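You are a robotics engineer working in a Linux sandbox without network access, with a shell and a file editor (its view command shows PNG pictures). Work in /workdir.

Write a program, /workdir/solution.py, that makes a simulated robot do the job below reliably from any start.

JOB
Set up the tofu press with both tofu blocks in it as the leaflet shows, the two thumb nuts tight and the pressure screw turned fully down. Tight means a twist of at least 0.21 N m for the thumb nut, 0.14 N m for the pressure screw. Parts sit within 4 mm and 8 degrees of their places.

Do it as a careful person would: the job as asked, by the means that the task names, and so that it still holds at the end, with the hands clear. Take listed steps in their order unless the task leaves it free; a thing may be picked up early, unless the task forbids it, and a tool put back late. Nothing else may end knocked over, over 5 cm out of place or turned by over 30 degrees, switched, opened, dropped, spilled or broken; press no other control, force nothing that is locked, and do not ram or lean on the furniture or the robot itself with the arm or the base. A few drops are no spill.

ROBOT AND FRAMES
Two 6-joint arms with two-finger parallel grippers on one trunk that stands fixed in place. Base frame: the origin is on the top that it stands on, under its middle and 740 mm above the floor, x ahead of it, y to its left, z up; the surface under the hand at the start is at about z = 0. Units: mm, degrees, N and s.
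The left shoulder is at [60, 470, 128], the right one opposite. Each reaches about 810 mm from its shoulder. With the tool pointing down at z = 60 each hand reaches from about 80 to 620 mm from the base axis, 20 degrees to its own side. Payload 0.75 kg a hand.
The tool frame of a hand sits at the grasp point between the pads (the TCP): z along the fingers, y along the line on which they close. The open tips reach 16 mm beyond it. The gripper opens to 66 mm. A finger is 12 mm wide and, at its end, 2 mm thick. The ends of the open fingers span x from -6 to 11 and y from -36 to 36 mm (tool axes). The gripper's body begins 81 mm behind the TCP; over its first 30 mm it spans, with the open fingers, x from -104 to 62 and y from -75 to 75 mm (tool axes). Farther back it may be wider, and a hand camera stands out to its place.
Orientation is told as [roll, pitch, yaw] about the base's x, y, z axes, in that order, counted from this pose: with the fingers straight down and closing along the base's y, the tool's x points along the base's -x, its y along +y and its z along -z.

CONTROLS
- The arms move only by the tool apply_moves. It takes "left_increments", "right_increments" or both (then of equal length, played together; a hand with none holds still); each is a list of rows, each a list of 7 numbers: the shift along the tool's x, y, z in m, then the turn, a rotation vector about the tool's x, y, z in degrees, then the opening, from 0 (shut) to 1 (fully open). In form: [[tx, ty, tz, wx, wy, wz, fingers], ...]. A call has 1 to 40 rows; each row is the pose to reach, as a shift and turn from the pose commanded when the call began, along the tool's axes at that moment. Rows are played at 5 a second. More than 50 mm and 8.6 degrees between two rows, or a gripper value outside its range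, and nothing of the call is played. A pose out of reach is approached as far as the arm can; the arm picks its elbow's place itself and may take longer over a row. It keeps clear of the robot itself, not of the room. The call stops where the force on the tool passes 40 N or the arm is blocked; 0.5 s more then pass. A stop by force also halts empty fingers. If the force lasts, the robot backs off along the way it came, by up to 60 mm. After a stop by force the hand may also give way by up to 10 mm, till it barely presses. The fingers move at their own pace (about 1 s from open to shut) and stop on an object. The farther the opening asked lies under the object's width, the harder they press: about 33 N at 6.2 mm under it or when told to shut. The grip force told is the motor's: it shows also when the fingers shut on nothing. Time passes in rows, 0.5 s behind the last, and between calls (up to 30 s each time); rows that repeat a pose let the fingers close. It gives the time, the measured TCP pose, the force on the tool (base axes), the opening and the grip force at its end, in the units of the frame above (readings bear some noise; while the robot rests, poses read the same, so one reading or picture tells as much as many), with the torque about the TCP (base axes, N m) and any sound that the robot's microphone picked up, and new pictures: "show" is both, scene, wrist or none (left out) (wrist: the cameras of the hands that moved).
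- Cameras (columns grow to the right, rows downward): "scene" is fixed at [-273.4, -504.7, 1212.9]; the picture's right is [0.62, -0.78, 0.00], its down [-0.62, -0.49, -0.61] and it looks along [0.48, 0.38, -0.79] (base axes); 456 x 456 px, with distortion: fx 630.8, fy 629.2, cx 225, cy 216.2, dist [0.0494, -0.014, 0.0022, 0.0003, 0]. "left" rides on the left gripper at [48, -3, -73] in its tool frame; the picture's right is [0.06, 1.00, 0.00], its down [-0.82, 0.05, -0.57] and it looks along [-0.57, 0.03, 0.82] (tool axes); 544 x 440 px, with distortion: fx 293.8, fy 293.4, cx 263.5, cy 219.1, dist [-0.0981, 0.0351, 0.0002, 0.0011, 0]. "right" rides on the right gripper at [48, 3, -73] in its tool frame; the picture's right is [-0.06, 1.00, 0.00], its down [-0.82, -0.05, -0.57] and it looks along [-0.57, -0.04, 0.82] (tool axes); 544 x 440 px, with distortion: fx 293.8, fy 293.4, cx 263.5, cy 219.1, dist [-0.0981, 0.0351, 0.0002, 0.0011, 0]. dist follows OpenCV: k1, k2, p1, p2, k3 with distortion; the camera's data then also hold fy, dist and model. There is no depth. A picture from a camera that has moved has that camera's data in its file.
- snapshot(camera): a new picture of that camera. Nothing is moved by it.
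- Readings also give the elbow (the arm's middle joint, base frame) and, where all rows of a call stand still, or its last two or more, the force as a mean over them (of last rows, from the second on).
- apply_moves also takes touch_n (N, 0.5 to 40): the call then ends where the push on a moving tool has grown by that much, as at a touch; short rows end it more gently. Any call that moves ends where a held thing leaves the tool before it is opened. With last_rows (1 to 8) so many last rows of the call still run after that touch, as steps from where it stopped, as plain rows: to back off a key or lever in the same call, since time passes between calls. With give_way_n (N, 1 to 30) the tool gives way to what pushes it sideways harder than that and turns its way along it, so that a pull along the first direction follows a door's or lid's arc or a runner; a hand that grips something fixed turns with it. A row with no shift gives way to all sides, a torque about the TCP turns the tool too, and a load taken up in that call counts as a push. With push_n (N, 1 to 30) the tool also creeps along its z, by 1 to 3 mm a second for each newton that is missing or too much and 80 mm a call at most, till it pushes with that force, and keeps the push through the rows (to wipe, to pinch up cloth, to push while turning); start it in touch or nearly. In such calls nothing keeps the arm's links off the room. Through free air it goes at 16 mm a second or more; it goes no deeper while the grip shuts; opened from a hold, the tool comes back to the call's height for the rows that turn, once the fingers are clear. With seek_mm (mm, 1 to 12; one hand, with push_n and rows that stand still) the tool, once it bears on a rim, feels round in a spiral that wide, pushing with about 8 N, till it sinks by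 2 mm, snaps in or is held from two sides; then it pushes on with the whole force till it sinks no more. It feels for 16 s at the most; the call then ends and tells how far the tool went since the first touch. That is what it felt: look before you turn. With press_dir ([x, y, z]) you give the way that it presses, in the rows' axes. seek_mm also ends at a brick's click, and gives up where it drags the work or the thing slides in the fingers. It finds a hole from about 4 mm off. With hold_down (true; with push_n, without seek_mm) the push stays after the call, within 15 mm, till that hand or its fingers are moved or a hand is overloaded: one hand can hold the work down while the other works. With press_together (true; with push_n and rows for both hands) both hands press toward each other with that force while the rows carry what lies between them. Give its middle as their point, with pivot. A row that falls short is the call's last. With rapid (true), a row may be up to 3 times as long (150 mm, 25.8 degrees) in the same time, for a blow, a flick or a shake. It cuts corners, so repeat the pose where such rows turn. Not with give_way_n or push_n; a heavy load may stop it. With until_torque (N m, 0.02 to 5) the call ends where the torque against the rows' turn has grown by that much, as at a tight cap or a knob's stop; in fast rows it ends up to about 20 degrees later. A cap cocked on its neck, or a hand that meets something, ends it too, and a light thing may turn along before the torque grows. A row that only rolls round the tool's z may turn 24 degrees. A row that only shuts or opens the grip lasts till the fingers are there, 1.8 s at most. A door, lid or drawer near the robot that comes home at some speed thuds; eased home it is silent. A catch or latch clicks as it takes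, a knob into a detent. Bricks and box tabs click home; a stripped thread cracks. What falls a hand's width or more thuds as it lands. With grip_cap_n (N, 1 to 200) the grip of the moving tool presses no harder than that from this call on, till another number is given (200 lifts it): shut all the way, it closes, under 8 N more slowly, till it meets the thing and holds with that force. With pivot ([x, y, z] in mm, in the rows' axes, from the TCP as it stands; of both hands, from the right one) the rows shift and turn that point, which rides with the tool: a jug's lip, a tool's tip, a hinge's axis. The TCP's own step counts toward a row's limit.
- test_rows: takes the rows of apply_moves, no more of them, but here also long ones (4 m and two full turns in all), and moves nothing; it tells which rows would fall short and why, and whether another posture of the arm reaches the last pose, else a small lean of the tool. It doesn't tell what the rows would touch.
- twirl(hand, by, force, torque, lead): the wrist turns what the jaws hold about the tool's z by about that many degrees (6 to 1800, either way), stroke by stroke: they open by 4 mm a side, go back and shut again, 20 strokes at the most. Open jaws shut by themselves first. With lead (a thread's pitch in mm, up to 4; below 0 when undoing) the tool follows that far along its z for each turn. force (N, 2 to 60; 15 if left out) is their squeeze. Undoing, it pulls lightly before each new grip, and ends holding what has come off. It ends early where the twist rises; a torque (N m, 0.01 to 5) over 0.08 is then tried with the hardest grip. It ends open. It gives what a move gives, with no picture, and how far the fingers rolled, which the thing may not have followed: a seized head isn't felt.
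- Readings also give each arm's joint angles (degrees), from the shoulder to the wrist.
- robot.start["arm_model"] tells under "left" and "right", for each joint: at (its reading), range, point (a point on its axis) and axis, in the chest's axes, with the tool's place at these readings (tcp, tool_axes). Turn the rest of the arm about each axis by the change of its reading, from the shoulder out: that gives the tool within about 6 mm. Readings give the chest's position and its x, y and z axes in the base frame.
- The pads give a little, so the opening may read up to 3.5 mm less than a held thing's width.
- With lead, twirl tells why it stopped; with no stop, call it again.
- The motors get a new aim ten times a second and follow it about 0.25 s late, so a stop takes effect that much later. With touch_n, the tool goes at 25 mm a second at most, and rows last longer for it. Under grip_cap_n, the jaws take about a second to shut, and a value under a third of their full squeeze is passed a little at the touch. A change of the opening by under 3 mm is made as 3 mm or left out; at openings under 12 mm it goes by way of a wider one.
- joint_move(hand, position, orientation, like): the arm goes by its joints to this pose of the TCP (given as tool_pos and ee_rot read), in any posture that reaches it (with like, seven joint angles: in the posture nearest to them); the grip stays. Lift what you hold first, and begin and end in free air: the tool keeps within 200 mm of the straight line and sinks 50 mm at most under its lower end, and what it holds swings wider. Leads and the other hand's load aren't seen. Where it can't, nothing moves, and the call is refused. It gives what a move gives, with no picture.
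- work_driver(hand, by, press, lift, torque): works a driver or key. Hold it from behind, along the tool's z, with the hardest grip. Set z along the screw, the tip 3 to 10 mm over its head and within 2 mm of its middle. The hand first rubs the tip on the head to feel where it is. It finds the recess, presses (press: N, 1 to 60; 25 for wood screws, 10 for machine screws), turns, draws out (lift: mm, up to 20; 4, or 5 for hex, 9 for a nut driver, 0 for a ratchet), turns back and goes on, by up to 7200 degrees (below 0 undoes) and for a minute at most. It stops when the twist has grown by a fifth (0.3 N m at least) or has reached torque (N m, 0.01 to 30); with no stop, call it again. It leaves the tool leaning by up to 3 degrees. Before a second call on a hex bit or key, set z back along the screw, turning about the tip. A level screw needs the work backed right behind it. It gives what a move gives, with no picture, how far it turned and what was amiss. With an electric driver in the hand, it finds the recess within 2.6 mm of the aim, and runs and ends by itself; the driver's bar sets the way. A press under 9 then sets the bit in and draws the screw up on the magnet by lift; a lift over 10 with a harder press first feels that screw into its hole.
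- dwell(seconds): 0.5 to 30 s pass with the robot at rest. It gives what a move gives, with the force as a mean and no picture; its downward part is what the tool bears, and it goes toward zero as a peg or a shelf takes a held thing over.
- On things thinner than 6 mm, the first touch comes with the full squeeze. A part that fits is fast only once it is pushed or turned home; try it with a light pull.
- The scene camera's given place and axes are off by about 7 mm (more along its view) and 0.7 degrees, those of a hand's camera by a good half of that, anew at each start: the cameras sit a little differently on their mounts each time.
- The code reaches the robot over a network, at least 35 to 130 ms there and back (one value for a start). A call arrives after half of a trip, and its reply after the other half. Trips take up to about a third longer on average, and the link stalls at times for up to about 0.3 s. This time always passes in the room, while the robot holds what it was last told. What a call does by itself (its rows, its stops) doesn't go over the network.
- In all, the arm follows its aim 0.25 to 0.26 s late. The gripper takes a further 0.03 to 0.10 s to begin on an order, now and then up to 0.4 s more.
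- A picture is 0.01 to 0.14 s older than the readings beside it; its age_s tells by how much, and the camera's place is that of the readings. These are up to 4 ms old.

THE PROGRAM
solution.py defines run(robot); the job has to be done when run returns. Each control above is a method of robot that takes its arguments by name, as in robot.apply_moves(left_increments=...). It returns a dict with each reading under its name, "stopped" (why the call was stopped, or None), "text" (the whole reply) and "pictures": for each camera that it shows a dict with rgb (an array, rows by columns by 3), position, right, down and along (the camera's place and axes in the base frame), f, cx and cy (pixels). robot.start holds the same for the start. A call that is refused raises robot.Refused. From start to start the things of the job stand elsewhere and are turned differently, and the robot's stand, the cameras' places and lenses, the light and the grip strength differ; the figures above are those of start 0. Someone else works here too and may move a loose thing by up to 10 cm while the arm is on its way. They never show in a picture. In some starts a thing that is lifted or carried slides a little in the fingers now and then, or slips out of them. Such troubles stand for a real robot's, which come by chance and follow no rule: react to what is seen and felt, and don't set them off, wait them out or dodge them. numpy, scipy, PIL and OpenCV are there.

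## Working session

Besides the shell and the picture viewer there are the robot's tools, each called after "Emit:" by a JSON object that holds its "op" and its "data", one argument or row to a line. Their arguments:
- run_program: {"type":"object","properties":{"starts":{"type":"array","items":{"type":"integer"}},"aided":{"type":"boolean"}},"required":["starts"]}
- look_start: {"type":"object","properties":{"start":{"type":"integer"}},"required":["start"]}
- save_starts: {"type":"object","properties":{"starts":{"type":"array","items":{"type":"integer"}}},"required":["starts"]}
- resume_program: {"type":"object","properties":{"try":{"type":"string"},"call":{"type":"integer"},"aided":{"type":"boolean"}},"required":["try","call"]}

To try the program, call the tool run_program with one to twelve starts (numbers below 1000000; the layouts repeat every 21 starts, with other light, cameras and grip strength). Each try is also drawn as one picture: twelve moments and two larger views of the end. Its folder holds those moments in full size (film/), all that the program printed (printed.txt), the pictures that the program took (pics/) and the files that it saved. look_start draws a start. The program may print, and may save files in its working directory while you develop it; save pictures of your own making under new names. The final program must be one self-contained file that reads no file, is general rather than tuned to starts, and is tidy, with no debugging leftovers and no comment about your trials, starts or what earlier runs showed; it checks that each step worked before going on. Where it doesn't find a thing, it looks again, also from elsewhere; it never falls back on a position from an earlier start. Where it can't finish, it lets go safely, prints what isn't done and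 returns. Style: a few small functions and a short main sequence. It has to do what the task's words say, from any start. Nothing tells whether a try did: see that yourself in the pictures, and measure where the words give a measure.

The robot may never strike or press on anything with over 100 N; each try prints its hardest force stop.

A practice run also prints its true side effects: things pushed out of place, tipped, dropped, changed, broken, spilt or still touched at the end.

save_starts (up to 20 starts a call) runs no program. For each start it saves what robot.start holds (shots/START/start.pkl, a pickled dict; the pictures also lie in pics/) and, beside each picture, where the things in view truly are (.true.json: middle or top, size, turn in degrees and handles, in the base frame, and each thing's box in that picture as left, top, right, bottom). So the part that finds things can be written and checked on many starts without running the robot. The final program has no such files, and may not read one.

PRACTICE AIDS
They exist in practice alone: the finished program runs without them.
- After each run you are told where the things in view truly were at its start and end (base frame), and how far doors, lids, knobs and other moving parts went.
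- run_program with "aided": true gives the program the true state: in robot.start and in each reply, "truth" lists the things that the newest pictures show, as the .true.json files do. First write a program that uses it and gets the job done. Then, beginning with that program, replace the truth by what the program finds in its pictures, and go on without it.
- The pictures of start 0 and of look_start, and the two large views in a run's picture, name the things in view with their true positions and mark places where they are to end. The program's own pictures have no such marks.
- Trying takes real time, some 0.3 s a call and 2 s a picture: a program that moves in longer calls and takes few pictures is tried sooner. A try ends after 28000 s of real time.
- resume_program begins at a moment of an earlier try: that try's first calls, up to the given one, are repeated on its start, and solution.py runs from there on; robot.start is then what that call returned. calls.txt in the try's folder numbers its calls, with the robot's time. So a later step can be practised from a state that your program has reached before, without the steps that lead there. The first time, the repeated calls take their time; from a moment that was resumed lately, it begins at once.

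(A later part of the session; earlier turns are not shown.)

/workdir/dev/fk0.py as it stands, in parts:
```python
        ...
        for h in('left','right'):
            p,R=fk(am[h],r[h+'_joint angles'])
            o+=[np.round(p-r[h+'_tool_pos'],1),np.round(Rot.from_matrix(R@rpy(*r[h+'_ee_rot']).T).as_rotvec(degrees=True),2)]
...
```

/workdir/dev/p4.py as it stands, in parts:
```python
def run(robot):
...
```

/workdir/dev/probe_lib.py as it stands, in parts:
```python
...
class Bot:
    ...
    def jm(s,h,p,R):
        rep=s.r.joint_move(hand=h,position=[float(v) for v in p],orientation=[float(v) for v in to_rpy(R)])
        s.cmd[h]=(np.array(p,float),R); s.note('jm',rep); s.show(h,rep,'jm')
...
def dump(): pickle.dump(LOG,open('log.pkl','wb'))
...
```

```bash
cd /workdir; grep left runs/006_start0/printed.txt | cut -c 60-; P=runs/006_start0/pics; L=($(ls $P/*_left.png | tail -n +2)); python3 - <<E
import cv2,numpy as np
fs="${L[@]}".split()
ims=[cv2.resize((255*(cv2.imread(f)/255.)**.55).astype(np.uint8),None,fx=1.2,fy=1.2) for f in [fs[i] for i in (0,1,2,3,5,7)]]
cv2.imwrite('dev/m1.png',np.vstack([np.hstack(ims[:3]),np.hstack(ims[3:])]))
E
```

```text
.5] [1.4, -6.2, 1.6] 66.1 0.0
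.4] [2.5, -6.6, 1.5] 66.1 0.1
.2] [1.1, -4.3, -0.5] 55.1 0.1
.2] [0.7, -3.6, -0.5] 40.0 0.0
.2] [1.6, -3.7, 0.8] 29.9 0.1
.2] [0.4, -2.3, -0.3] 24.1 0.0
.2] [1.1, -1.9, 0.5] 17.1 0.2
.3] [0.9, -4.7, 0.6] 6.1 0.1
.3] [1.2, -2.4, -1.0] 0.0 26.1
.7] [3.3, -2.0, 1.9] 0.0 25.9
```

View /workdir/dev/m1.png

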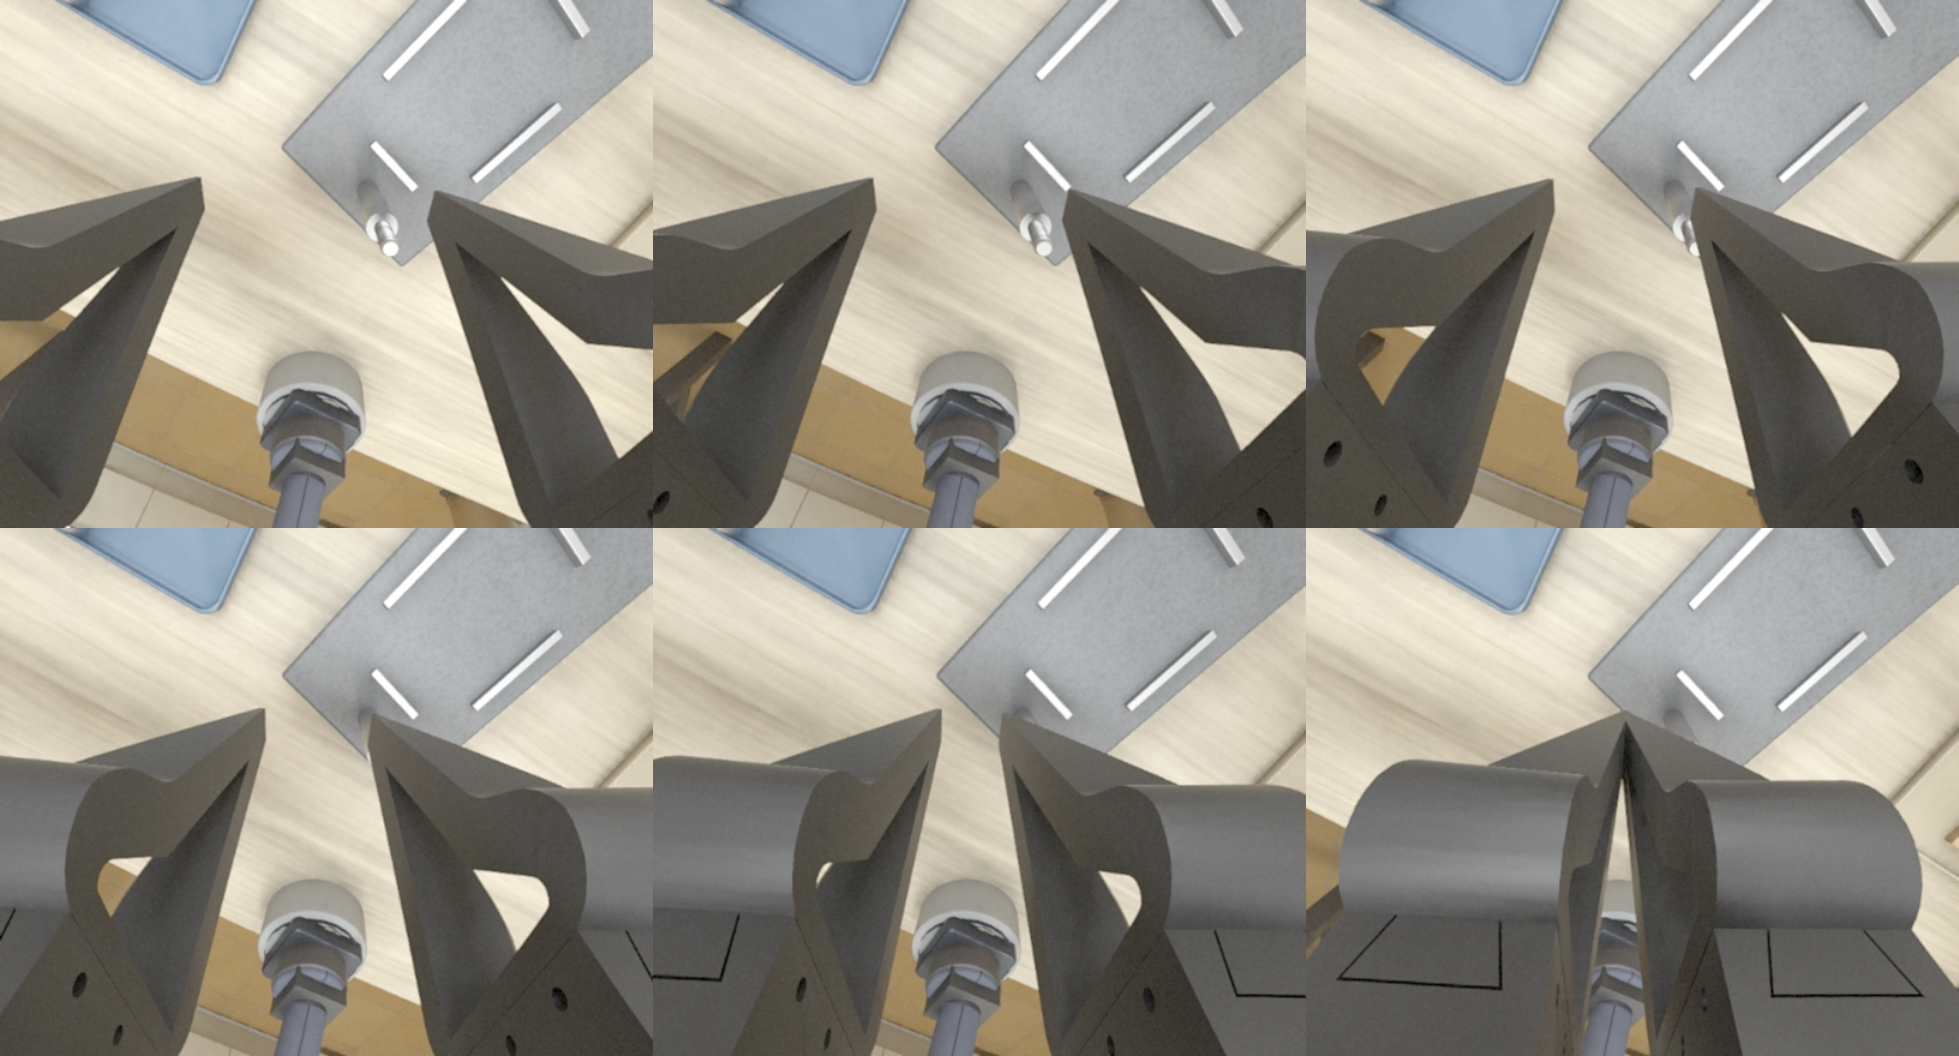

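```bash
cd /workdir; cat > dev/core0.py <<'E'
import numpy as np, cv2, pickle
from scipy.spatial.transform import Rotation as Rot
np.set_printoptions(precision=2,suppress=True,linewidth=200)
R0=np.diag([-1.,1,-1])
def frame(p=(0,0,0),R=None):
    T=np.eye(4); T[:3,3]=p
    if R is not None: T[:3,:3]=R
    return T
def rot(v): return Rot.from_rotvec(v,degrees=True).as_matrix()
def twist(v): return frame(v[:3],rot(v[3:]))
def untwist(T): return np.r_[T[:3,3],Rot.from_matrix(T[:3,:3]).as_rotvec(degrees=True)]
def flat(x,y,z,yaw): return twist([x,y,z,0,0,yaw])
def apply(T,P): return P@T[:3,:3].T+T[:3,3]
inv=np.linalg.inv
def rpy(r,p,y): return Rot.from_euler('xyz',[r,p,y],degrees=True).as_matrix()@R0
def unit(v): return v/np.maximum(np.linalg.norm(v,axis=-1,keepdims=True),1e-9)
def rect(lx,ly,x=0,y=0): return np.array([[-1,-1],[1,-1],[1,1],[-1,1]])*[lx/2,ly/2]+[x,y]
def span(x0,x1,y0,y1): return rect(abs(x1-x0),abs(y1-y0),(x0+x1)/2,(y0+y1)/2)
def ring(d,x=0,y=0,n=20,a0=0):
    a=np.arange(n)*2*np.pi/n+a0
    return np.c_[np.cos(a),np.sin(a)]*d/2+[x,y]
class Shape:
    def __init__(s,prisms,rims=(),step=4.,like=None):
        E=[]; s.solids=[]; up=np.array([0,0,1.])
        for k,(poly,z0,z1) in enumerate(prisms):
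            nxt=np.roll(poly,-1,0); N=unit(np.c_[(nxt-poly)[:,1],-(nxt-poly)[:,0],np.zeros(len(poly))])
            s.solids.append(np.r_[np.c_[N,(N[:,:2]*poly).sum(1)],[[0,0,1,z1],[0,0,-1,-z0]]])
            for a,b,n,m in zip(poly,nxt,N,np.roll(N,1,0)):
                E+=[([*a,z1],[*b,z1],n,up,k),([*a,z0],[*b,z0],n,-up,k),([*a,z0],[*a,z1],n,m,k)]
        for poly,z in rims:
            E+=[([*a,z],[*b,z],up,up,-1) for a,b in zip(poly,np.roll(poly,-1,0))]
        A,B,N1,N2,K=[np.array(c) for c in zip(*E)]
        if like is None:
            cnt=np.maximum(1,np.round(np.linalg.norm(B-A,axis=1)/step)).astype(int)
            i=np.repeat(np.arange(len(A)),cnt); f=np.concatenate([(np.arange(c)+.5)/c for c in cnt])
            P=A[i]+(B-A)[i]*f[:,None]; keep=np.ones(len(P),bool)
            for k,S in enumerate(s.solids):
                keep&=((P@S[:,:3].T-S[:,3]).max(1)>.05)|(K[i]==k)|(K[i]<0)
            s.i,s.f=i[keep],f[keep]
        else: s.i,s.f=like.i,like.f
        i=s.i; s.P=A[i]+(B-A)[i]*s.f[:,None]; s.T=unit(B-A)[i]; s.N1=N1[i]; s.N2=N2[i]
        s.sharp=((s.N1*s.N2).sum(1)<.6)|(K[i]<0); s.K=K[i]
    def hides(s,eye,P):
        out=np.zeros(len(P),bool); D=P-eye
        for S in s.solids:
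            den=D@S[:,:3].T; t=(S[:,3]-.15-S[:,:3]@eye)/np.where(abs(den)<1e-9,1e-9,den)
            out|=np.maximum(np.where(den<0,t,0).max(1),0)<np.minimum(np.where(den>=0,t,1).min(1),1)
        return out
    def facing(s,eye):
        a=((eye-s.P)*s.N1).sum(1)>0; b=((eye-s.P)*s.N2).sum(1)>0
        return (a!=b)|(a&b&s.sharp)
class View:
    def __init__(s,pic,lin=1.0):
        s.rgb=pic['rgb']; s.img=(s.rgb.astype(np.float32)/255)**lin
        s.f=np.array([pic['f'],pic.get('fy',pic['f'])]); s.c=np.array([pic['cx'],pic['cy']]); s.dist=np.array(pic['dist'])
        s.T=frame(pic['position'],Rot.from_matrix(np.c_[pic['right'],pic['down'],pic['along']]).as_matrix())
        s.free=np.ones(s.rgb.shape[:2],np.uint8)
    def px(s,C):
        z=np.maximum(C[...,2],1e-3); x=C[...,0]/z; y=C[...,1]/z; r=np.minimum(x*x+y*y,4); k1,k2,p1,p2,k3=s.dist
        g=1+r*(k1+r*(k2+r*k3))
        return np.stack([x*g+2*p1*x*y+p2*(r+2*x*x),y*g+p1*(r+2*y*y)+2*p2*x*y],-1)*s.f+s.c
    def inside(s,uv,m=3):
        h,w=s.free.shape; ok=(uv[:,0]>m)&(uv[:,0]<w-1-m)&(uv[:,1]>m)&(uv[:,1]<h-1-m)
        ok[ok]=s.free[uv[ok,1].round().astype(int),uv[ok,0].round().astype(int)]>0
        return ok
    def edges(s,uv,n,reach,sig):
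        t=np.arange(-reach-1,reach+1.01,.5); prof=0
        for k in(-1,0,1):
            g=(uv[:,None]+t[None,:,None]*n[:,None]+k*(n[:,::-1]*[1,-1])[:,None]).astype(np.float32)
            prof=prof+cv2.remap(s.img,g,None,cv2.INTER_CUBIC,borderMode=cv2.BORDER_REPLICATE)/3
        G=np.linalg.norm(prof[:,2:]-prof[:,:-2],axis=2); t=t[2:-2]
        a,b,c=G[:,:-2],G[:,1:-1],G[:,2:]
        sc=np.where((b>=a)&(b>c),np.sqrt(b)*np.exp(-.5*(t/sig)**2),0)
        j=sc.argmax(1); r=np.arange(len(j)); a,b,c=a[r,j],b[r,j],c[r,j]
        return t[j]+.25*np.clip((a-c)/np.minimum(a-2*b+c,-1e-9),-1,1), np.where(sc[r,j]>0,b,0)
def visible(v,cam,things,k):
    sh,T=things[k]; eye=apply(inv(T),cam[:3,3]); idx=np.flatnonzero(sh.facing(eye))
    W=apply(T,sh.P[idx]); C=apply(inv(cam),W); ok=v.inside(v.px(C))&(C[:,2]>20)
    for s2,T2 in things:
        Ti=inv(T2); ok[ok]&=~s2.hides(apply(Ti,cam[:3,3]),apply(Ti,W[ok]))
    return idx[ok]
def project(v,cam,sh,T,idx):
    M=inv(cam)@T; uv=v.px(apply(M,sh.P[idx])); t=unit(v.px(apply(M,sh.P[idx]+.1*sh.T[idx]))-uv)
    return uv,t[:,::-1]*[1,-1]
def draw(v,cam,things,z=2,img=None):
    im=cv2.resize(v.rgb[:,:,::-1],None,fx=z,fy=z,interpolation=cv2.INTER_CUBIC)
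    for k,(sh,T) in enumerate(things):
        uv,n=project(v,cam,sh,T,visible(v,cam,things,k))
        for p in uv: cv2.circle(im,tuple(np.round(((p+.5)*z-.5)*16).astype(int)),14,(255,0,255),-1,cv2.LINE_AA,4)
    return im
def tile(ims,cols,out):
    H=max(i.shape[0] for i in ims); W=max(i.shape[1] for i in ims)
    ims=[cv2.copyMakeBorder(i,0,H-i.shape[0],0,W-i.shape[1],0) for i in ims]
    while len(ims)%cols: ims.append(ims[0]*0)
    cv2.imwrite(out,np.vstack([np.hstack(ims[i:i+cols]) for i in range(0,len(ims),cols)]))
E
cat > dev/fing0.py <<'E'
import sys; sys.path.insert(0,'dev')
from core0 import *
L=pickle.load(open('runs/006_start0/log.pkl','rb'))
ims=[]
for tag,rep,cmd,last in L:
    if tag.startswith('snap left'):
        v=View(rep['pictures']['left']); tool=frame(last['left_tool_pos'],rpy(*last['left_ee_rot']))
        print(last['left_opening'],untwist(inv(tool)@v.T))
        ims.append(v.rgb)
o=[]
for i,x in((0,140),(0,340),(3,200),(3,280),(7,230)):
    c=(255*(ims[i][135:235,x-10:x+70,::-1]/255.)**.5).astype(np.uint8); o.append(cv2.resize(c,None,fx=4.8,fy=4.8,interpolation=cv2.INTER_CUBIC))
tile(o,5,'dev/m1.png')
for s in range(0,20,4):
    st=pickle.load(open(f'shots/{s}/start.pkl','rb'))
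    for h in('left','right'):
        p=st['pictures'][h]; v=View(p); tool=frame(st[h+'_tool_pos'],rpy(*st[h+'_ee_rot']))
        print(s,h,untwist(inv(tool)@v.T),p['f'],p['fy'],p['cx'],p['cy'],p['dist']*100)
E
python3 dev/fing0.py
```

```text
66.1 [ 47.96  -2.65 -73.02 -28.1  -26.49  83.67]
55.1 [ 47.99  -2.63 -73.01 -28.08 -26.51  83.65]
40.0 [ 47.83  -2.66 -73.34 -28.06 -26.52  83.65]
29.9 [ 47.93  -2.61 -73.43 -28.04 -26.52  83.65]
24.1 [ 47.83  -2.56 -73.45 -28.06 -26.48  83.66]
17.1 [ 47.61  -2.43 -73.29 -27.99 -26.49  83.64]
6.1 [ 47.74  -1.99 -73.22 -28.05 -26.52  83.68]
0.0 [ 47.69  -2.03 -73.23 -28.08 -26.48  83.7 ]
0 left [ 47.44  -3.04 -73.31 -28.07 -26.34  83.66] 293.8 293.4 263.5 219.1 [-9.81  3.51  0.02  0.11  0.  ]
0 right [ 47.54   3.01 -72.86 -26.75 -28.51  90.28] 293.8 293.4 263.5 219.1 [-9.81  3.51  0.02  0.11  0.  ]
4 left [ 47.26  -2.16 -73.16 -28.15 -26.48  83.69] 293.8 293.4 263.5 219.1 [-9.81  3.51  0.02  0.11  0.  ]
4 right [ 47.9    2.6  -72.69 -26.98 -28.55  90.24] 293.8 293.4 263.5 219.1 [-9.81  3.51  0.02  0.11  0.  ]
8 left [ 47.2   -3.04 -73.51 -28.14 -26.44  83.54] 293.8 293.4 263.5 219.1 [-9.81  3.51  0.02  0.11  0.  ]
8 right [ 47.97   2.83 -72.47 -26.9  -28.54  90.16] 293.8 293.4 263.5 219.1 [-9.81  3.51  0.02  0.11  0.  ]
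12 left [ 48.28  -3.31 -73.38 -28.19 -26.4   83.68] 293.8 293.4 263.5 219.1 [-9.81  3.51  0.02  0.11  0.  ]
12 right [ 47.39   2.96 -72.61 -26.95 -28.52  90.23] 293.8 293.4 263.5 219.1 [-9.81  3.51  0.02  0.11  0.  ]
16 left [ 48.14  -2.67 -73.29 -28.07 -26.36  83.6 ] 293.8 293.4 263.5 219.1 [-9.81  3.51  0.02  0.11  0.  ]
16 right [ 47.64   2.83 -72.87 -26.79 -28.42  90.13] 293.8 293.4 263.5 219.1 [-9.81  3.51  0.02  0.11  0.  ]
```

View /workdir/dev/m1.png

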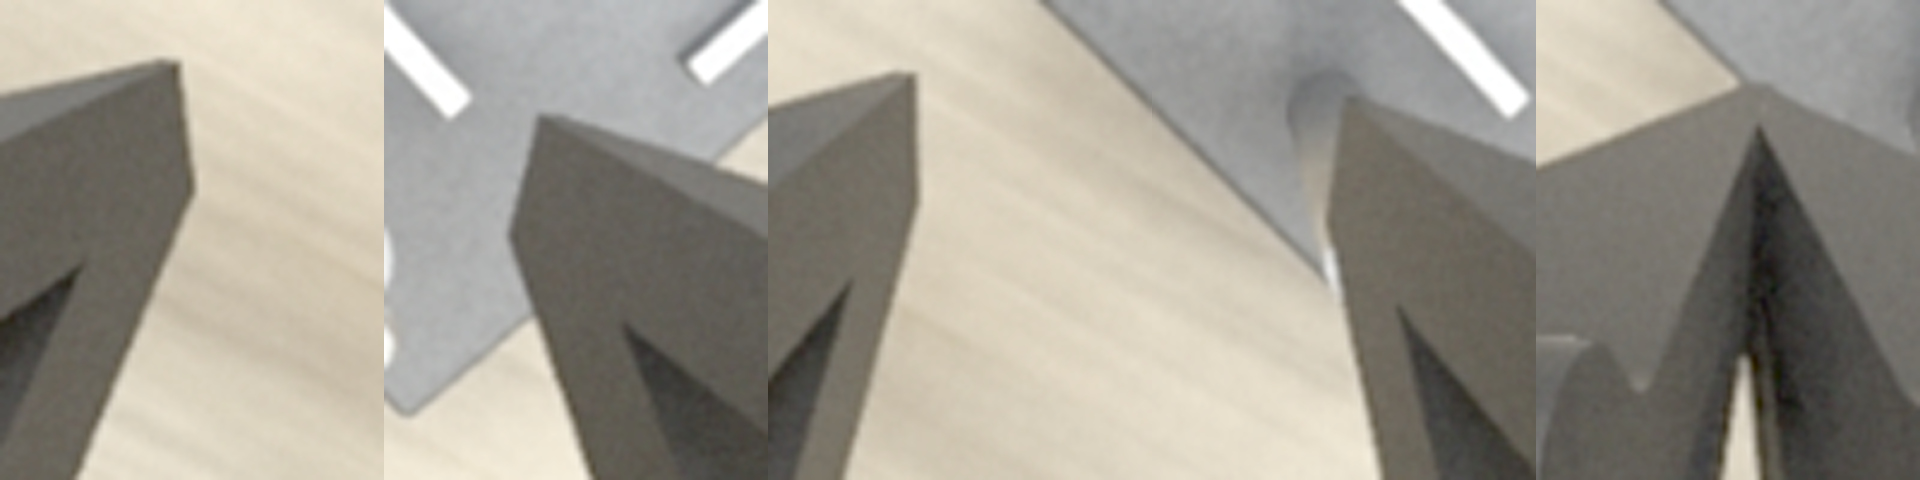

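```bash
cd /workdir; cat > dev/fing1.py <<'E'
import sys; sys.path.insert(0,'dev')
from core0 import *
from scipy.optimize import least_squares
MOUNT={'left':twist([47.7,-2.8,-73.1,-28.1,-26.42,83.65]),'right':twist([47.7,2.8,-73.1,-26.88,-28.52,90.2])}
obs=[];cams={}
for run in('006_start0','006_start2'):
    for tag,rep,cmd,last in pickle.load(open(f'runs/{run}/log.pkl','rb')):
        if tag.startswith('snap'):
            h=tag.split()[1]
            if last[h+'_opening']>10: obs.append((View(rep['pictures'][h]),cams.setdefault((int(run[-1]),h),len(cams)),h,last[h+'_opening']))
for s in range(20):
    st=pickle.load(open(f'shots/{s}/start.pkl','rb'))
    for h in('left','right'): obs.append((View(st['pictures'][h]),cams.setdefault((s,h),len(cams)),h,st[h+'_opening']))
def back(v,h,u,w,d):
    x=cv2.undistortPoints(np.array([[[u,w]]],float),np.array([[v.f[0],0,v.c[0]],[0,v.f[1],v.c[1]],[0,0,1]]),v.dist).ravel()
    return apply(MOUNT[h],np.r_[x,1]*d)
v=obs[0][0]
print(back(v,'left',167,148,98),back(v,'left',362.5,159,98),back(v,'left',170,174,103),back(v,'left',356.5,184,103),back(v,'left',83,400,65),back(v,'left',425,410,65),back(v,'left',0,192,52),back(v,'left',543,224,52))
def pts(g,op):
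    A,B=g[0:3],g[3:6]; C=np.r_[g[6:8],-15]; D=np.r_[g[8:10],-25]; A2=A+[0,g[10],0]
    segs=[(A2,C,np.linspace(.08,1,10)),(A,B,np.linspace(.2,.8,5)),(B,D,np.linspace(.06,1,12))]
    P=np.concatenate([a+(b-a)*f[:,None] for a,b,f in segs])+[0,op/2,0]; T=np.concatenate([np.tile(unit(b-a),(len(f),1)) for a,b,f in segs])
    return np.r_[P,P*[1,-1,1]],np.r_[T,T*[1,-1,1]]
g=np.array([8,0,16,-2,0,16,20,10,-25,2,1.5]); 
g[0:3]=back(v,'left',362.5,159,98)-[0,33,0]; g[3:6]=back(v,'left',356.5,184,103)-[0,33,0]; g[1]=g[4]=0
e=back(v,'left',425,410,66)-[0,33,0]; g[8:10]=(g[3:6]+(e-g[3:6])*(-25-g[5])/(e[2]-g[5]))[:2]
e=back(v,'left',543,224,52)-[0,33,0]; g[6:8]=(g[0:3]+(e-g[0:3])*(-15-g[2])/(e[2]-g[2]))[:2]
x=np.r_[g,np.zeros(6*len(cams))]
def proj(x,o):
    v,c,h,op=o; M=inv(twist(np.r_[x[11+6*c:14+6*c],0,0,0])@MOUNT[h]@twist(np.r_[0,0,0,x[14+6*c:17+6*c]])); P,T=pts(x[:11],op)
    uv=v.px(apply(M,P)); t=unit(v.px(apply(M,P+.1*T))-uv); return uv,t[:,::-1]*[1,-1]
for reach in (30,20,10,5,3,2):
    M=[]
    for o in obs:
        uv,n=proj(x,o); ok=o[0].inside(uv); d,s=o[0].edges(uv,n,reach,reach); M.append((uv+d[:,None]*n,n,ok*(s>.03)))
    def res(x): return np.concatenate([((proj(x,o)[0]-m[0])*m[1]).sum(1)*m[2] for o,m in zip(obs,M)]+[x[11:]/np.tile([2.5]*3+[.25]*3,len(cams))*.3])
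    S=np.zeros((54*len(obs)+6*len(cams),len(x)),bool); S[:54*len(obs),:11]=1
    for i,o in enumerate(obs): S[54*i:54*i+54,11+6*o[1]:17+6*o[1]]=1
    S[54*len(obs):,11:]=np.eye(6*len(cams))
    r=least_squares(res,x,loss='soft_l1',f_scale=max(.3,reach/10),jac_sparsity=S,max_nfev=12,x_scale='jac'); x=r.x
    print(reach,np.median(abs(r.fun[r.fun!=0])),x[:11])
X=x[11:].reshape(-1,6); print(X[:10]); print(X.mean(0),X.std(0))
E
python3 dev/fing1.py
```

```text
[  9.24 -33.26  20.99] [10.09 33.04 18.77] [ -0.29 -33.15  20.42] [ 0.73 33.05 18.31] [-26.93 -40.93 -44.38] [-23.89  39.3  -45.66] [ 19.08 -50.98 -27.57] [ 20.25  51.6  -31.11]
30 0.759098292455668 [  9.71  -0.03  18.07  -0.24  -0.21  17.83  16.79  12.35 -17.4    4.44   0.5 ]
20 0.14734353209358686 [  8.8    0.08  19.46  -0.99  -0.16  18.91  15.71  16.26 -17.55   4.54   1.09]
10 0.09750161354604747 [  8.14  -0.04  16.74  -1.59  -0.1   16.77  14.53  15.79 -16.86   4.17   2.06]
5 0.08431298263667245 [  8.11  -0.03  17.03  -1.65  -0.1   16.94  14.49  15.93 -17.02   4.2    1.9 ]
3 0.08125422283650797 [  8.11  -0.03  17.02  -1.68  -0.1   16.94  14.47  15.93 -17.04   4.21   1.86]
2 0.07945312554593426 [  8.1   -0.04  17.    -1.7   -0.1   16.95  14.46  15.93 -17.06   4.21   1.87]
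[[ -2.28  -0.35  -3.03   0.3    0.13   0.01]
 [ -0.69   1.8    4.86   0.09   0.16  -0.03]
 [  5.59  -2.51  -2.95   0.01   0.51  -0.1 ]
 [  5.27  -2.23  -5.7   -0.08  -0.23   0.18]
 [  0.69   3.95  -1.83   0.09  -0.04   0.17]
 [ -1.31   1.2    6.17  -0.03  -0.25   0.13]
 [  4.42   3.53  -7.61   0.14   0.27  -0.43]
 [ -2.83  -1.04   1.36  -0.31  -0.69   0.02]
 [  0.15  -6.16 -17.95   7.08   3.44   2.13]
 [  2.29  -0.04   5.85  -0.09   0.27   0.21]]
[ 0.19 -0.21 -0.17  0.16  0.16  0.11] [2.91 2.16 4.76 1.12 0.67 0.38]
```

```bash
cd /workdir; cat >> dev/core0.py <<'E'
MOUNT={'left':twist([47.7,-2.8,-73.1,-28.1,-26.42,83.65]),'right':twist([47.7,2.8,-73.1,-26.88,-28.52,90.2])}
FINGER=np.array([[14.3,16,-15.7],[7.9,1.9,16.3],[7.9,0,16.3],[-1.9,-.1,16.3],[-17.3,4.2,-25.7]])
def finger_edges(op):
    segs=[(1,0,np.linspace(.08,1,10)),(2,3,np.linspace(.2,.8,5)),(3,4,np.linspace(.06,1,12))]
    P=np.concatenate([FINGER[a]+(FINGER[b]-FINGER[a])*f[:,None] for a,b,f in segs])+[0,op/2,0]
    T=np.concatenate([np.tile(unit(FINGER[b]-FINGER[a]),(len(f),1)) for a,b,f in segs])
    return np.r_[P,P*[1,-1,1]],np.r_[T,T*[1,-1,1]]
def fit_mount(v,h,op):
    P,T=finger_edges(op); gray=cv2.GaussianBlur(v.img.mean(2),(0,0),1.5)
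    def proj(x):
        M=inv(twist(np.r_[x[:3],0,0,0])@MOUNT[h]@twist(np.r_[0,0,0,x[3:]])); uv=v.px(apply(M,P)); t=unit(v.px(apply(M,P+.1*T))-uv); return uv,t[:,::-1]*[1,-1]
    g=np.stack(np.meshgrid(*[np.arange(-10,10.1,1.)]*3),-1).reshape(-1,3)
    uv0,n=proj(np.zeros(6)); uv=v.px(apply(inv(MOUNT[h]),P-g[:,None]))
    sg=np.tile(np.r_[-np.ones(10),np.ones(17)],2)*np.repeat([1,-1],27)
    s=lambda k: cv2.remap(np.log(gray+.05),(uv+k*n*sg[:,None]).astype(np.float32),None,cv2.INTER_LINEAR,borderMode=cv2.BORDER_REPLICATE)
    sc=np.clip(s(2.5)-s(-2.5),-1,1).sum(1); sc=abs(sc); x=np.r_[g[sc.argmax()],0,0,0]
    for reach in (6,3,2):
        uv,n=proj(x); d,st=v.edges(uv,n,reach,reach); w=v.inside(uv)*(st>.02)/(1+(d/(reach/3))**2)/.3**2
        J=np.stack([((proj(x+e*.01)[0]-uv)*n).sum(1)/.01 for e in np.eye(6)],1); pr=1/np.array([4]*3+[.25]*3)**2
        x=x+np.linalg.solve(J.T@(J*w[:,None])+np.diag(pr),J.T@(w*d)-pr*x)
    return twist(np.r_[x[:3],0,0,0])@MOUNT[h]@twist(np.r_[0,0,0,x[3:]]),x
def mask_fingers(v,mount,op):
    F=np.r_[[FINGER[0]+[0,45,0]],FINGER,[FINGER[4]+.6*(FINGER[4]-FINGER[3])]]+[0,op/2,0]
    F=np.concatenate([np.linspace(a,b,6) for a,b in zip(F,F[1:])]); m=np.zeros_like(v.free)
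    for sgn in(1,-1):
        uv=v.px(apply(inv(mount),F*[1,sgn,1])); uv=np.r_[uv,[[uv[-1,0],2000],[uv[0,0],2000]]]
        cv2.fillPoly(m,[uv.round().astype(np.int32)],1)
    v.free=1-cv2.dilate(m,np.ones((7,7),np.uint8))
def gn_cam(v,cam,things,reaches,outline=0):
    for it,reach in enumerate(reaches):
        Js=[];ds=[];ws=[]
        for k,(sh,T) in enumerate(things):
            idx=visible(v,cam,things,k)
            if it<outline: idx=idx[sh.K[idx]==0]
            if not len(idx): continue
            uv,n=project(v,cam,sh,T,idx); d,st=v.edges(uv,n,reach,reach*.7)
            Js.append(np.stack([((project(v,cam@twist(e*.01),sh,T,idx)[0]-uv)*n).sum(1)/.01 for e in np.eye(6)],1)); ds.append(d); ws.append(np.minimum(st/.08,1)**2)
        if not Js: return cam,None,0
        J,d,w0=np.concatenate(Js),np.concatenate(ds),np.concatenate(ws); x=np.zeros(6)
        for i in range(8):
            w=w0/(1+((d-J@x)/max(.4,reach/8 if i>2 else reach/2))**2); H=J.T@(J*w[:,None])
            x=np.linalg.solve(H+np.diag(1/np.array([10]*3+[3]*3)**2)*max(1,reach**2),J.T@(w*d))
        cam=cam@twist(x)
    return cam,H,np.mean((abs(d-J@x)<.7)&(w0>.1))
def base_shape(g,like=None):
    L,W,t,px,pd,sh,sd,top,ry,rl,rw,rh,rx,sl=g
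    pr=[(rect(L,W),0,t)]
    for s in(1,-1): pr+=[(ring(pd,s*px),t,sh),(ring(sd,s*px,n=14),sh,top),(rect(rl,rw,0,s*ry),t,t+rh),(rect(rw,sl,s*rx,0),t,t+rh)]
    return Shape(pr,like=like)
E
cat > dev/cal1.py <<'E'
import sys; sys.path.insert(0,'dev')
from core0 import *
g=np.array([230,130,16,92,16,112,8,141,45,64,4,4,67,40.])
sh=base_shape(g); out=[]; ims=[]
for run in sys.argv[1:]:
    L=pickle.load(open(f'runs/{run}/log.pkl','rb')); st=L[0][1]
    mounts={h:fit_mount(View(st['pictures'][h]),h,66)[0] for h in('left','right')}
    b=[t for t in st['truth'] if t['name']=='tofu press base'][0]; T=flat(*b['centre'][:2],0,b['yaw']); cnt={'left':0,'right':0}
    for tag,rep,cmd,last in L:
        if not tag.startswith(('snap left','snap right')): continue
        h=tag.split()[1]; cnt[h]+=1
        if cnt[h]>24: continue
        v=View(rep['pictures'][h]); mask_fingers(v,mounts[h],last[h+'_opening'])
        tool=v.T@inv(MOUNT[h]); cam0=tool@mounts[h]
        best=max([gn_cam(v,cam0@twist([0,0,0,*r]),[(sh,T)],(30,20,12,8,5,3,3),3) for r in([0,0,0],[4,0,0],[-4,0,0],[0,4,0],[0,-4,0])],key=lambda r:r[2])
        cam,H,q=best
        out.append(dict(run=run,h=h,pic=rep['pictures'][h],last=last,cam=cam,q=q,mount=mounts[h],T=T,H=H))
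        if cnt[h]<7: print(run,h,round(q,2),untwist(inv(tool)@cam@inv(mounts[h])))
        if cnt[h]<3 and len(ims)<4:
            im=draw(v,cam,[(sh,T)],1.7); im[cv2.resize(v.free,im.shape[1::-1],interpolation=0)==0]+=np.uint8([0,20,0]); ims.append(im)
tile(ims,2,'dev/m1.png'); pickle.dump(out,open('dev/cal1.pkl','wb'))
E
time python3 dev/cal1.py 005_start0 005_start2
```

```text
005_start0 left 0.54 [-4.48 -4.39  2.17  0.07 -1.35  3.71]
005_start0 left 0.56 [-6.21  1.76  1.38 -0.74 -0.79  3.25]
005_start0 left 0.55 [-5.49 -2.51  2.61 -1.   -1.57  4.06]
005_start0 left 0.55 [-4.9   1.99  2.61 -0.69 -1.6   3.9 ]
005_start0 left 0.6 [ 1.48  4.23  2.01 -1.47  1.61  3.54]
005_start0 left 0.6 [-7.75 -8.7   1.43 -0.79 -0.44  4.03]
005_start0 right 0.62 [-0.41  1.97  2.65 -1.58 -1.84  4.49]
005_start0 right 0.63 [-0.6   3.16  3.19 -1.55 -1.71  4.47]
005_start0 right 0.57 [ 1.39  1.65  0.86 -1.03  2.19  4.72]
005_start0 right 0.6 [ 3.08  3.43  2.86 -1.74  1.22  4.36]
005_start0 right 0.59 [-0.73  0.83  2.42 -1.97 -1.63  4.31]
005_start0 right 0.54 [-0.66  2.26  2.28 -0.93 -1.97  4.93]
005_start2 left 0.63 [-1.1  -1.58  2.75  0.6  -0.79  0.21]
005_start2 left 0.57 [-2.14 -0.44  2.05 -1.23 -0.18  0.14]
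005_start2 left 0.57 [-0.19 -2.16  4.11  0.62 -1.07  0.  ]
005_start2 left 0.56 [ 2.3   1.84  4.37 -1.16  0.3  -0.06]
005_start2 left 0.58 [-0.64  0.42  2.95  0.11  1.66 -0.3 ]
005_start2 left 0.61 [-3.88  1.85  0.22 -1.11  0.87 -0.04]
005_start2 right 0.54 [ 0.96 -2.24  1.24 -0.21  1.67  2.96]
005_start2 right 0.53 [-3.72 -1.47  1.12  0.72  0.1   3.12]
005_start2 right 0.66 [ 2.45  2.84  3.51 -1.25 -0.1   2.94]
005_start2 right 0.59 [-1.43 -3.36  2.23  0.71  0.68  2.95]
005_start2 right 0.55 [ 0.85 -3.36 -0.73 -0.25  1.55  2.92]
005_start2 right 0.62 [ 8.33 -3.25  2.47 -1.39  0.1   2.95]
real	0m14.524s
user	0m14.321s
sys	0m0.324s
```

View /workdir/dev/m1.png

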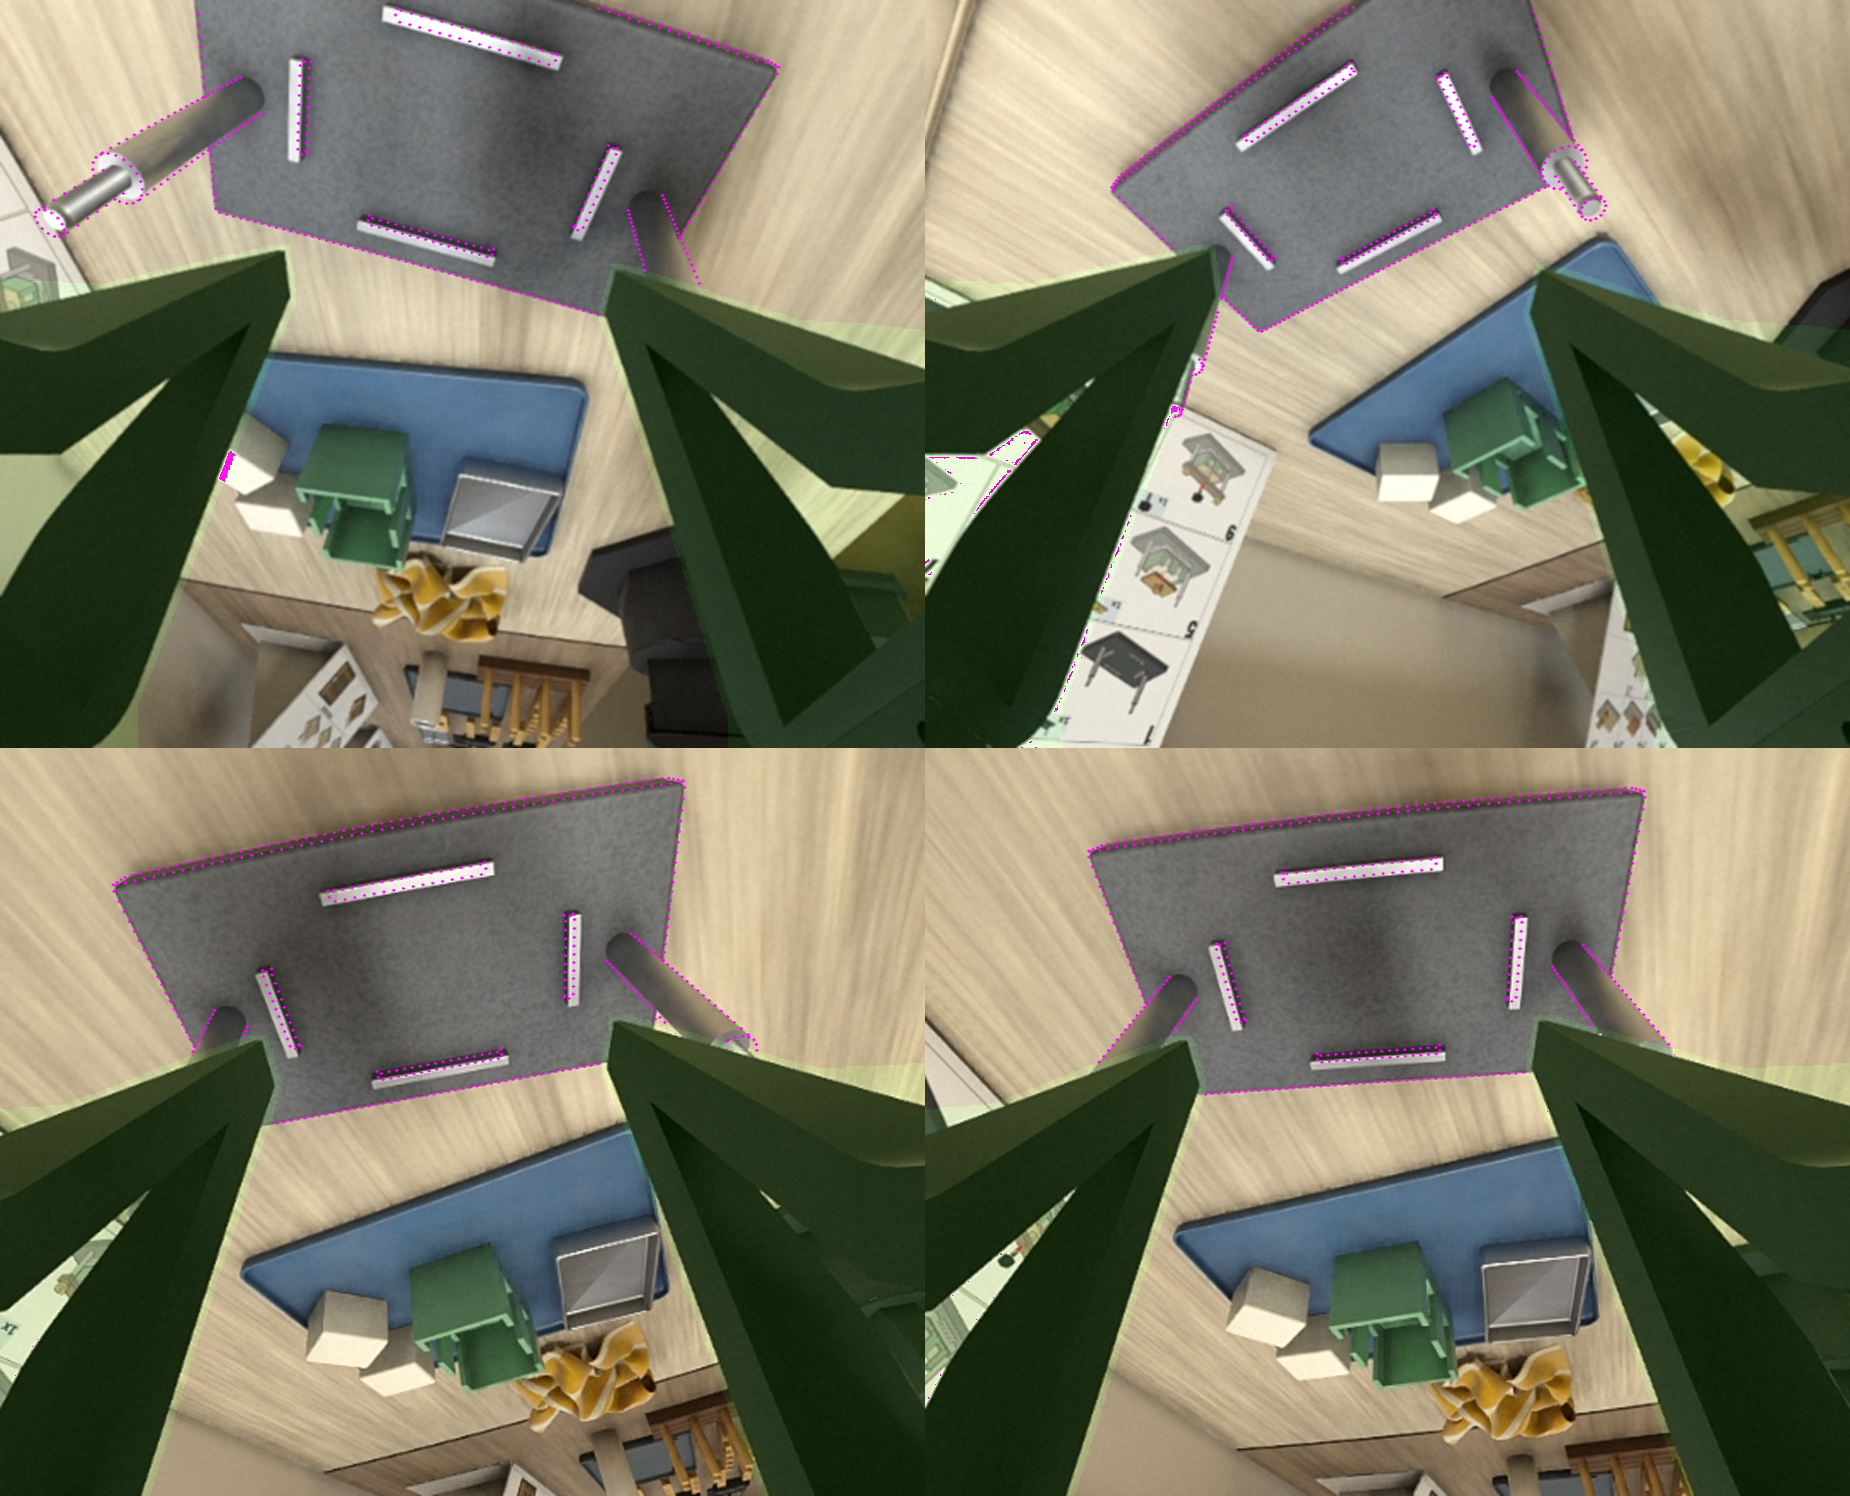

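```bash
cd /workdir; cat >> dev/core0.py <<'E'
def bundle(obs,build,g,sig,reaches,campri=(10,3)):
    """obs: dict(v,cam,key); build(g,key,like)->things"""
    g0=g.copy()
    for reach in reaches:
        Hs=np.diag(1/sig**2); bs=-(g-g0)/sig**2; keep=[]; al=[]; cache={}
        for o in obs:
            if o['key'] not in cache:
                th=build(g,o['key'],None); cache[o['key']]=th,[build(g+e*.02,o['key'],th) for e in np.eye(len(g))]
            th,pert=cache[o['key']]; v,cam=o['v'],o['cam']; Jc=[];Jg=[];D=[];W=[]
            for k,(sh,T) in enumerate(th):
                idx=visible(v,cam,th,k)
                if not len(idx): continue
                uv,n=project(v,cam,sh,T,idx); d,st=v.edges(uv,n,reach,reach*.7); Ci=inv(cam)
                Jc.append(np.stack([((project(v,cam@twist(e*.01),sh,T,idx)[0]-uv)*n).sum(1)/.01 for e in np.eye(6)],1))
                Jg.append(np.stack([((v.px(apply(Ci@p[k][1],p[k][0].P[idx]))-uv)*n).sum(1)/.02 for p in pert],1))
                D.append(d); W.append(np.minimum(st/.08,1)**2/(1+(d/max(.35,reach/4))**2)/.5**2)
            Jc,Jg,D,W=map(np.concatenate,(Jc,Jg,D,W)); al.append(D[W>.2])
            A=inv(Jc.T@(Jc*W[:,None])+np.diag(1/np.repeat(campri,3)**2.)); B=Jc.T@(Jg*W[:,None]); bc=Jc.T@(W*D)
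            Hs=Hs+Jg.T@(Jg*W[:,None])-B.T@A@B; bs=bs+Jg.T@(W*D)-B.T@A@bc; keep.append((A,B,bc)); o['H']=inv(A); o['med']=np.median(abs(al[-1])) if len(al[-1]) else 9
        dg=np.linalg.solve(Hs,bs); g=g+dg
        for o,(A,B,bc) in zip(obs,keep): o['cam']=o['cam']@twist(A@(bc-B@dg))
        print(reach,'med %.3f'%np.median(abs(np.concatenate(al))))
    return g
E
cat > dev/cal2.py <<'E'
import sys; sys.path.insert(0,'dev')
from core0 import *
for lin in (1.,2.2):
    obs=[o for o in pickle.load(open('dev/cal1.pkl','rb')) if o['q']>.4]
    for o in obs:
        o['v']=View(o['pic'],lin); mask_fingers(o['v'],o['mount'],66); o['key']=o['run']
    Ts={o['run']:o['T'] for o in obs}
    g=np.array([230,130,16,92,14,112,8,141,45,64,4,6,67,40.]); sig=np.r_[.01,.5,np.full(12,5.)]
    g=bundle(obs,lambda g,k,like:[(base_shape(g,like and like[0][0]),Ts[k])],g,sig,(4,4,3,3,2,2,2,2,2))
    print(len(obs),lin,g)
    for o in obs: del o['v']
    pickle.dump(obs,open(f'dev/cal2_{lin}.pkl','wb'))
E
time python3 dev/cal2.py
```

```text
4 med 0.515
4 med 0.349
3 med 0.260
3 med 0.178
2 med 0.153
2 med 0.141
2 med 0.137
2 med 0.136
2 med 0.135
96 1.0 [230.   129.66  18.32  92.47  14.99 109.82   7.85 140.08  45.65  69.23   5.21   8.75  67.73  43.14]
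4 med 0.533
4 med 0.369
3 med 0.284
3 med 0.182
2 med 0.139
2 med 0.122
2 med 0.117
2 med 0.114
2 med 0.111
96 2.2 [230.   129.88  16.79  92.18  15.02 108.73   7.97 139.19  45.55  68.63   4.82   9.23  67.57  42.6 ]
real	0m9.107s
user	0m8.797s
sys	0m0.480s
```

```bash
cd /workdir; cat >> dev/core0.py <<'E'
SH={'left':np.array([60.,470,128]),'right':np.array([60.,-470,128])}
LINKS=np.array([[0,0,0],[0,0,0],[59.55,0,300],[0,0,200],[0,0,100],[0,0,104.7]]); AXES=np.eye(3)[[2,1,1,2,1,2]]
def chain(h,q):
    T=frame(SH[h]); out=[]
    for l,a,x in zip(LINKS,AXES,q): T=T@frame(l,rot(a*x)); out.append(T)
    return out+[T@frame([0,0,95.05])]
def ik(h,T):
    W=T[:3,3]-199.75*T[:3,2]-SH[h]; d=np.linalg.norm(W); L1,L2=np.hypot(59.55,300),300.
    phi=np.arctan2(W[1],W[0]); a=np.arctan2(np.hypot(*W[:2]),W[2])
    up=a-np.arccos(np.clip((L1*L1+d*d-L2*L2)/(2*L1*d),-1,1)); fo=a+np.arccos(np.clip((L2*L2+d*d-L1*L1)/(2*L2*d),-1,1))
    w=Rot.from_matrix(Rot.from_euler('ZY',[phi,fo]).as_matrix().T@T[:3,:3]).as_euler('ZYZ')
    q2=up-np.arctan2(59.55,300)
    return np.degrees([phi,q2,fo-q2,*w])
MASS=[(1,[10,0,200],.8),(2,[0,0,130],.32),(3,[0,0,60],.41),(4,[0,0,40],.12),(5,[-22,0,10],.65)]
def grav(h,q):
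    C=chain(h,q); tau=np.zeros(6)
    for k,c,m in MASS:
        p=apply(C[k],np.array(c,float))
        for j in range(k+1): tau[j]+=np.cross(p-C[j][:3,3],[0,0,-9.81e-3*m])@(C[j][:3,:3]@AXES[j])
    return tau
E
cat > dev/cal3.py <<'E'
import sys; sys.path.insert(0,'dev')
from core0 import *
from scipy.optimize import least_squares
obs=pickle.load(open('dev/cal2_2.2.pkl','rb'))
import matplotlib; matplotlib.use('Agg'); import matplotlib.pyplot as plt
fig,ax=plt.subplots(4,6,figsize=(19,11))
for r,(run,h) in enumerate([(a,b) for a in('005_start0','005_start2') for b in('left','right')]):
    O=[o for o in obs if o['run']==run and o['h']==h]
    Q=np.array([ik(h,View(o['pic']).T@inv(MOUNT[h])) for o in O]); Qt=np.array([ik(h,frame([0,0,1.3])@o['cam']@inv(o['mount'])) for o in O]); G=np.array([grav(h,q) for q in Q])
    if r==0: print(Q[:3],[o['last'][h+'_joint angles'] for o in O[:3]])
    for j in range(6):
        ax[r,j].scatter(G[:,j] if j else Q[:,0],(Qt-Q)[:,j],c=np.sign(np.diff(Q[:,j],prepend=Q[0,j])),cmap='bwr'); ax[r,j].set_title(f'{run} {h} j{j}')
plt.tight_layout(); plt.savefig('dev/m1.png',dpi=90)
E
python3 dev/cal3.py
```

```text
Traceback (most recent call last):
  File "/workdir/dev/cal3.py", line 5, in <module>
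    import matplotlib; matplotlib.use('Agg'); import matplotlib.pyplot as plt
    ^^^^^^^^^^^^^^^^^
ModuleNotFoundError: No module named 'matplotlib'
```

```bash
cd /workdir; cat >> dev/core0.py <<'E'
def plot(x,y,c=None,title='',w=310,h=240,line=False):
    im=np.full((h,w,3),255,np.uint8); x=np.asarray(x,float); y=np.asarray(y,float)
    X=20+(x-x.min())/max(np.ptp(x),1e-9)*(w-40); Y=h-25-(y-y.min())/max(np.ptp(y),1e-9)*(h-60)
    for i in range(len(x)): cv2.circle(im,(int(X[i]),int(Y[i])),3,(0,0,255) if c is not None and c[i]>0 else (255,0,0),-1)
    if line: cv2.polylines(im,[np.c_[X,Y].astype(np.int32)],False,(0,0,0))
    cv2.putText(im,f'{title} y {y.min():.2f}..{y.max():.2f}',(3,14),0,.45,(0,0,0)); cv2.putText(im,f'x {x.min():.3g}..{x.max():.3g}',(3,h-5),0,.45,(0,0,0)); cv2.rectangle(im,(0,0),(w-1,h-1),(0,0,0))
    return im
E
cat > dev/cal3.py <<'E'
import sys; sys.path.insert(0,'dev')
from core0 import *
obs=pickle.load(open('dev/cal2_2.2.pkl','rb')); ims=[]
for r,(run,h) in enumerate([(a,b) for a in('005_start0','005_start2') for b in('left','right')]):
    O=[o for o in obs if o['run']==run and o['h']==h]
    Q=np.array([ik(h,View(o['pic']).T@inv(MOUNT[h])) for o in O]); Qt=np.array([ik(h,frame([0,0,1.3])@o['cam']@inv(o['mount'])) for o in O]); G=np.array([grav(h,q) for q in Q])
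    if r==0: print(Q[:3],[o['last'][h+'_joint angles'] for o in O[:3]])
    for j in range(6):
        ims.append(plot(G[:,j] if j else Q[:,0],(Qt-Q)[:,j],np.diff(Q[:,j],prepend=Q[0,j]),f'{h} j{j}'))
tile(ims,6,'dev/m1.png')
E
python3 dev/cal3.py
```

```text
[[ -69.8    30.56   56.58   10.4    96.59 -158.4 ]
 [ -73.04   39.2    33.8    10.25  113.38 -114.24]
 [ -63.11    3.62   87.13   -3.84   74.21 -129.43]] [[69.8, 30.4, 0.0, 56.9, -10.4, 96.4, 158.4], [73.0, 39.0, 0.0, 34.3, -10.2, 113.1, 114.3], [63.1, 3.6, 0.0, 87.2, 3.9, 74.1, 129.4]]
```

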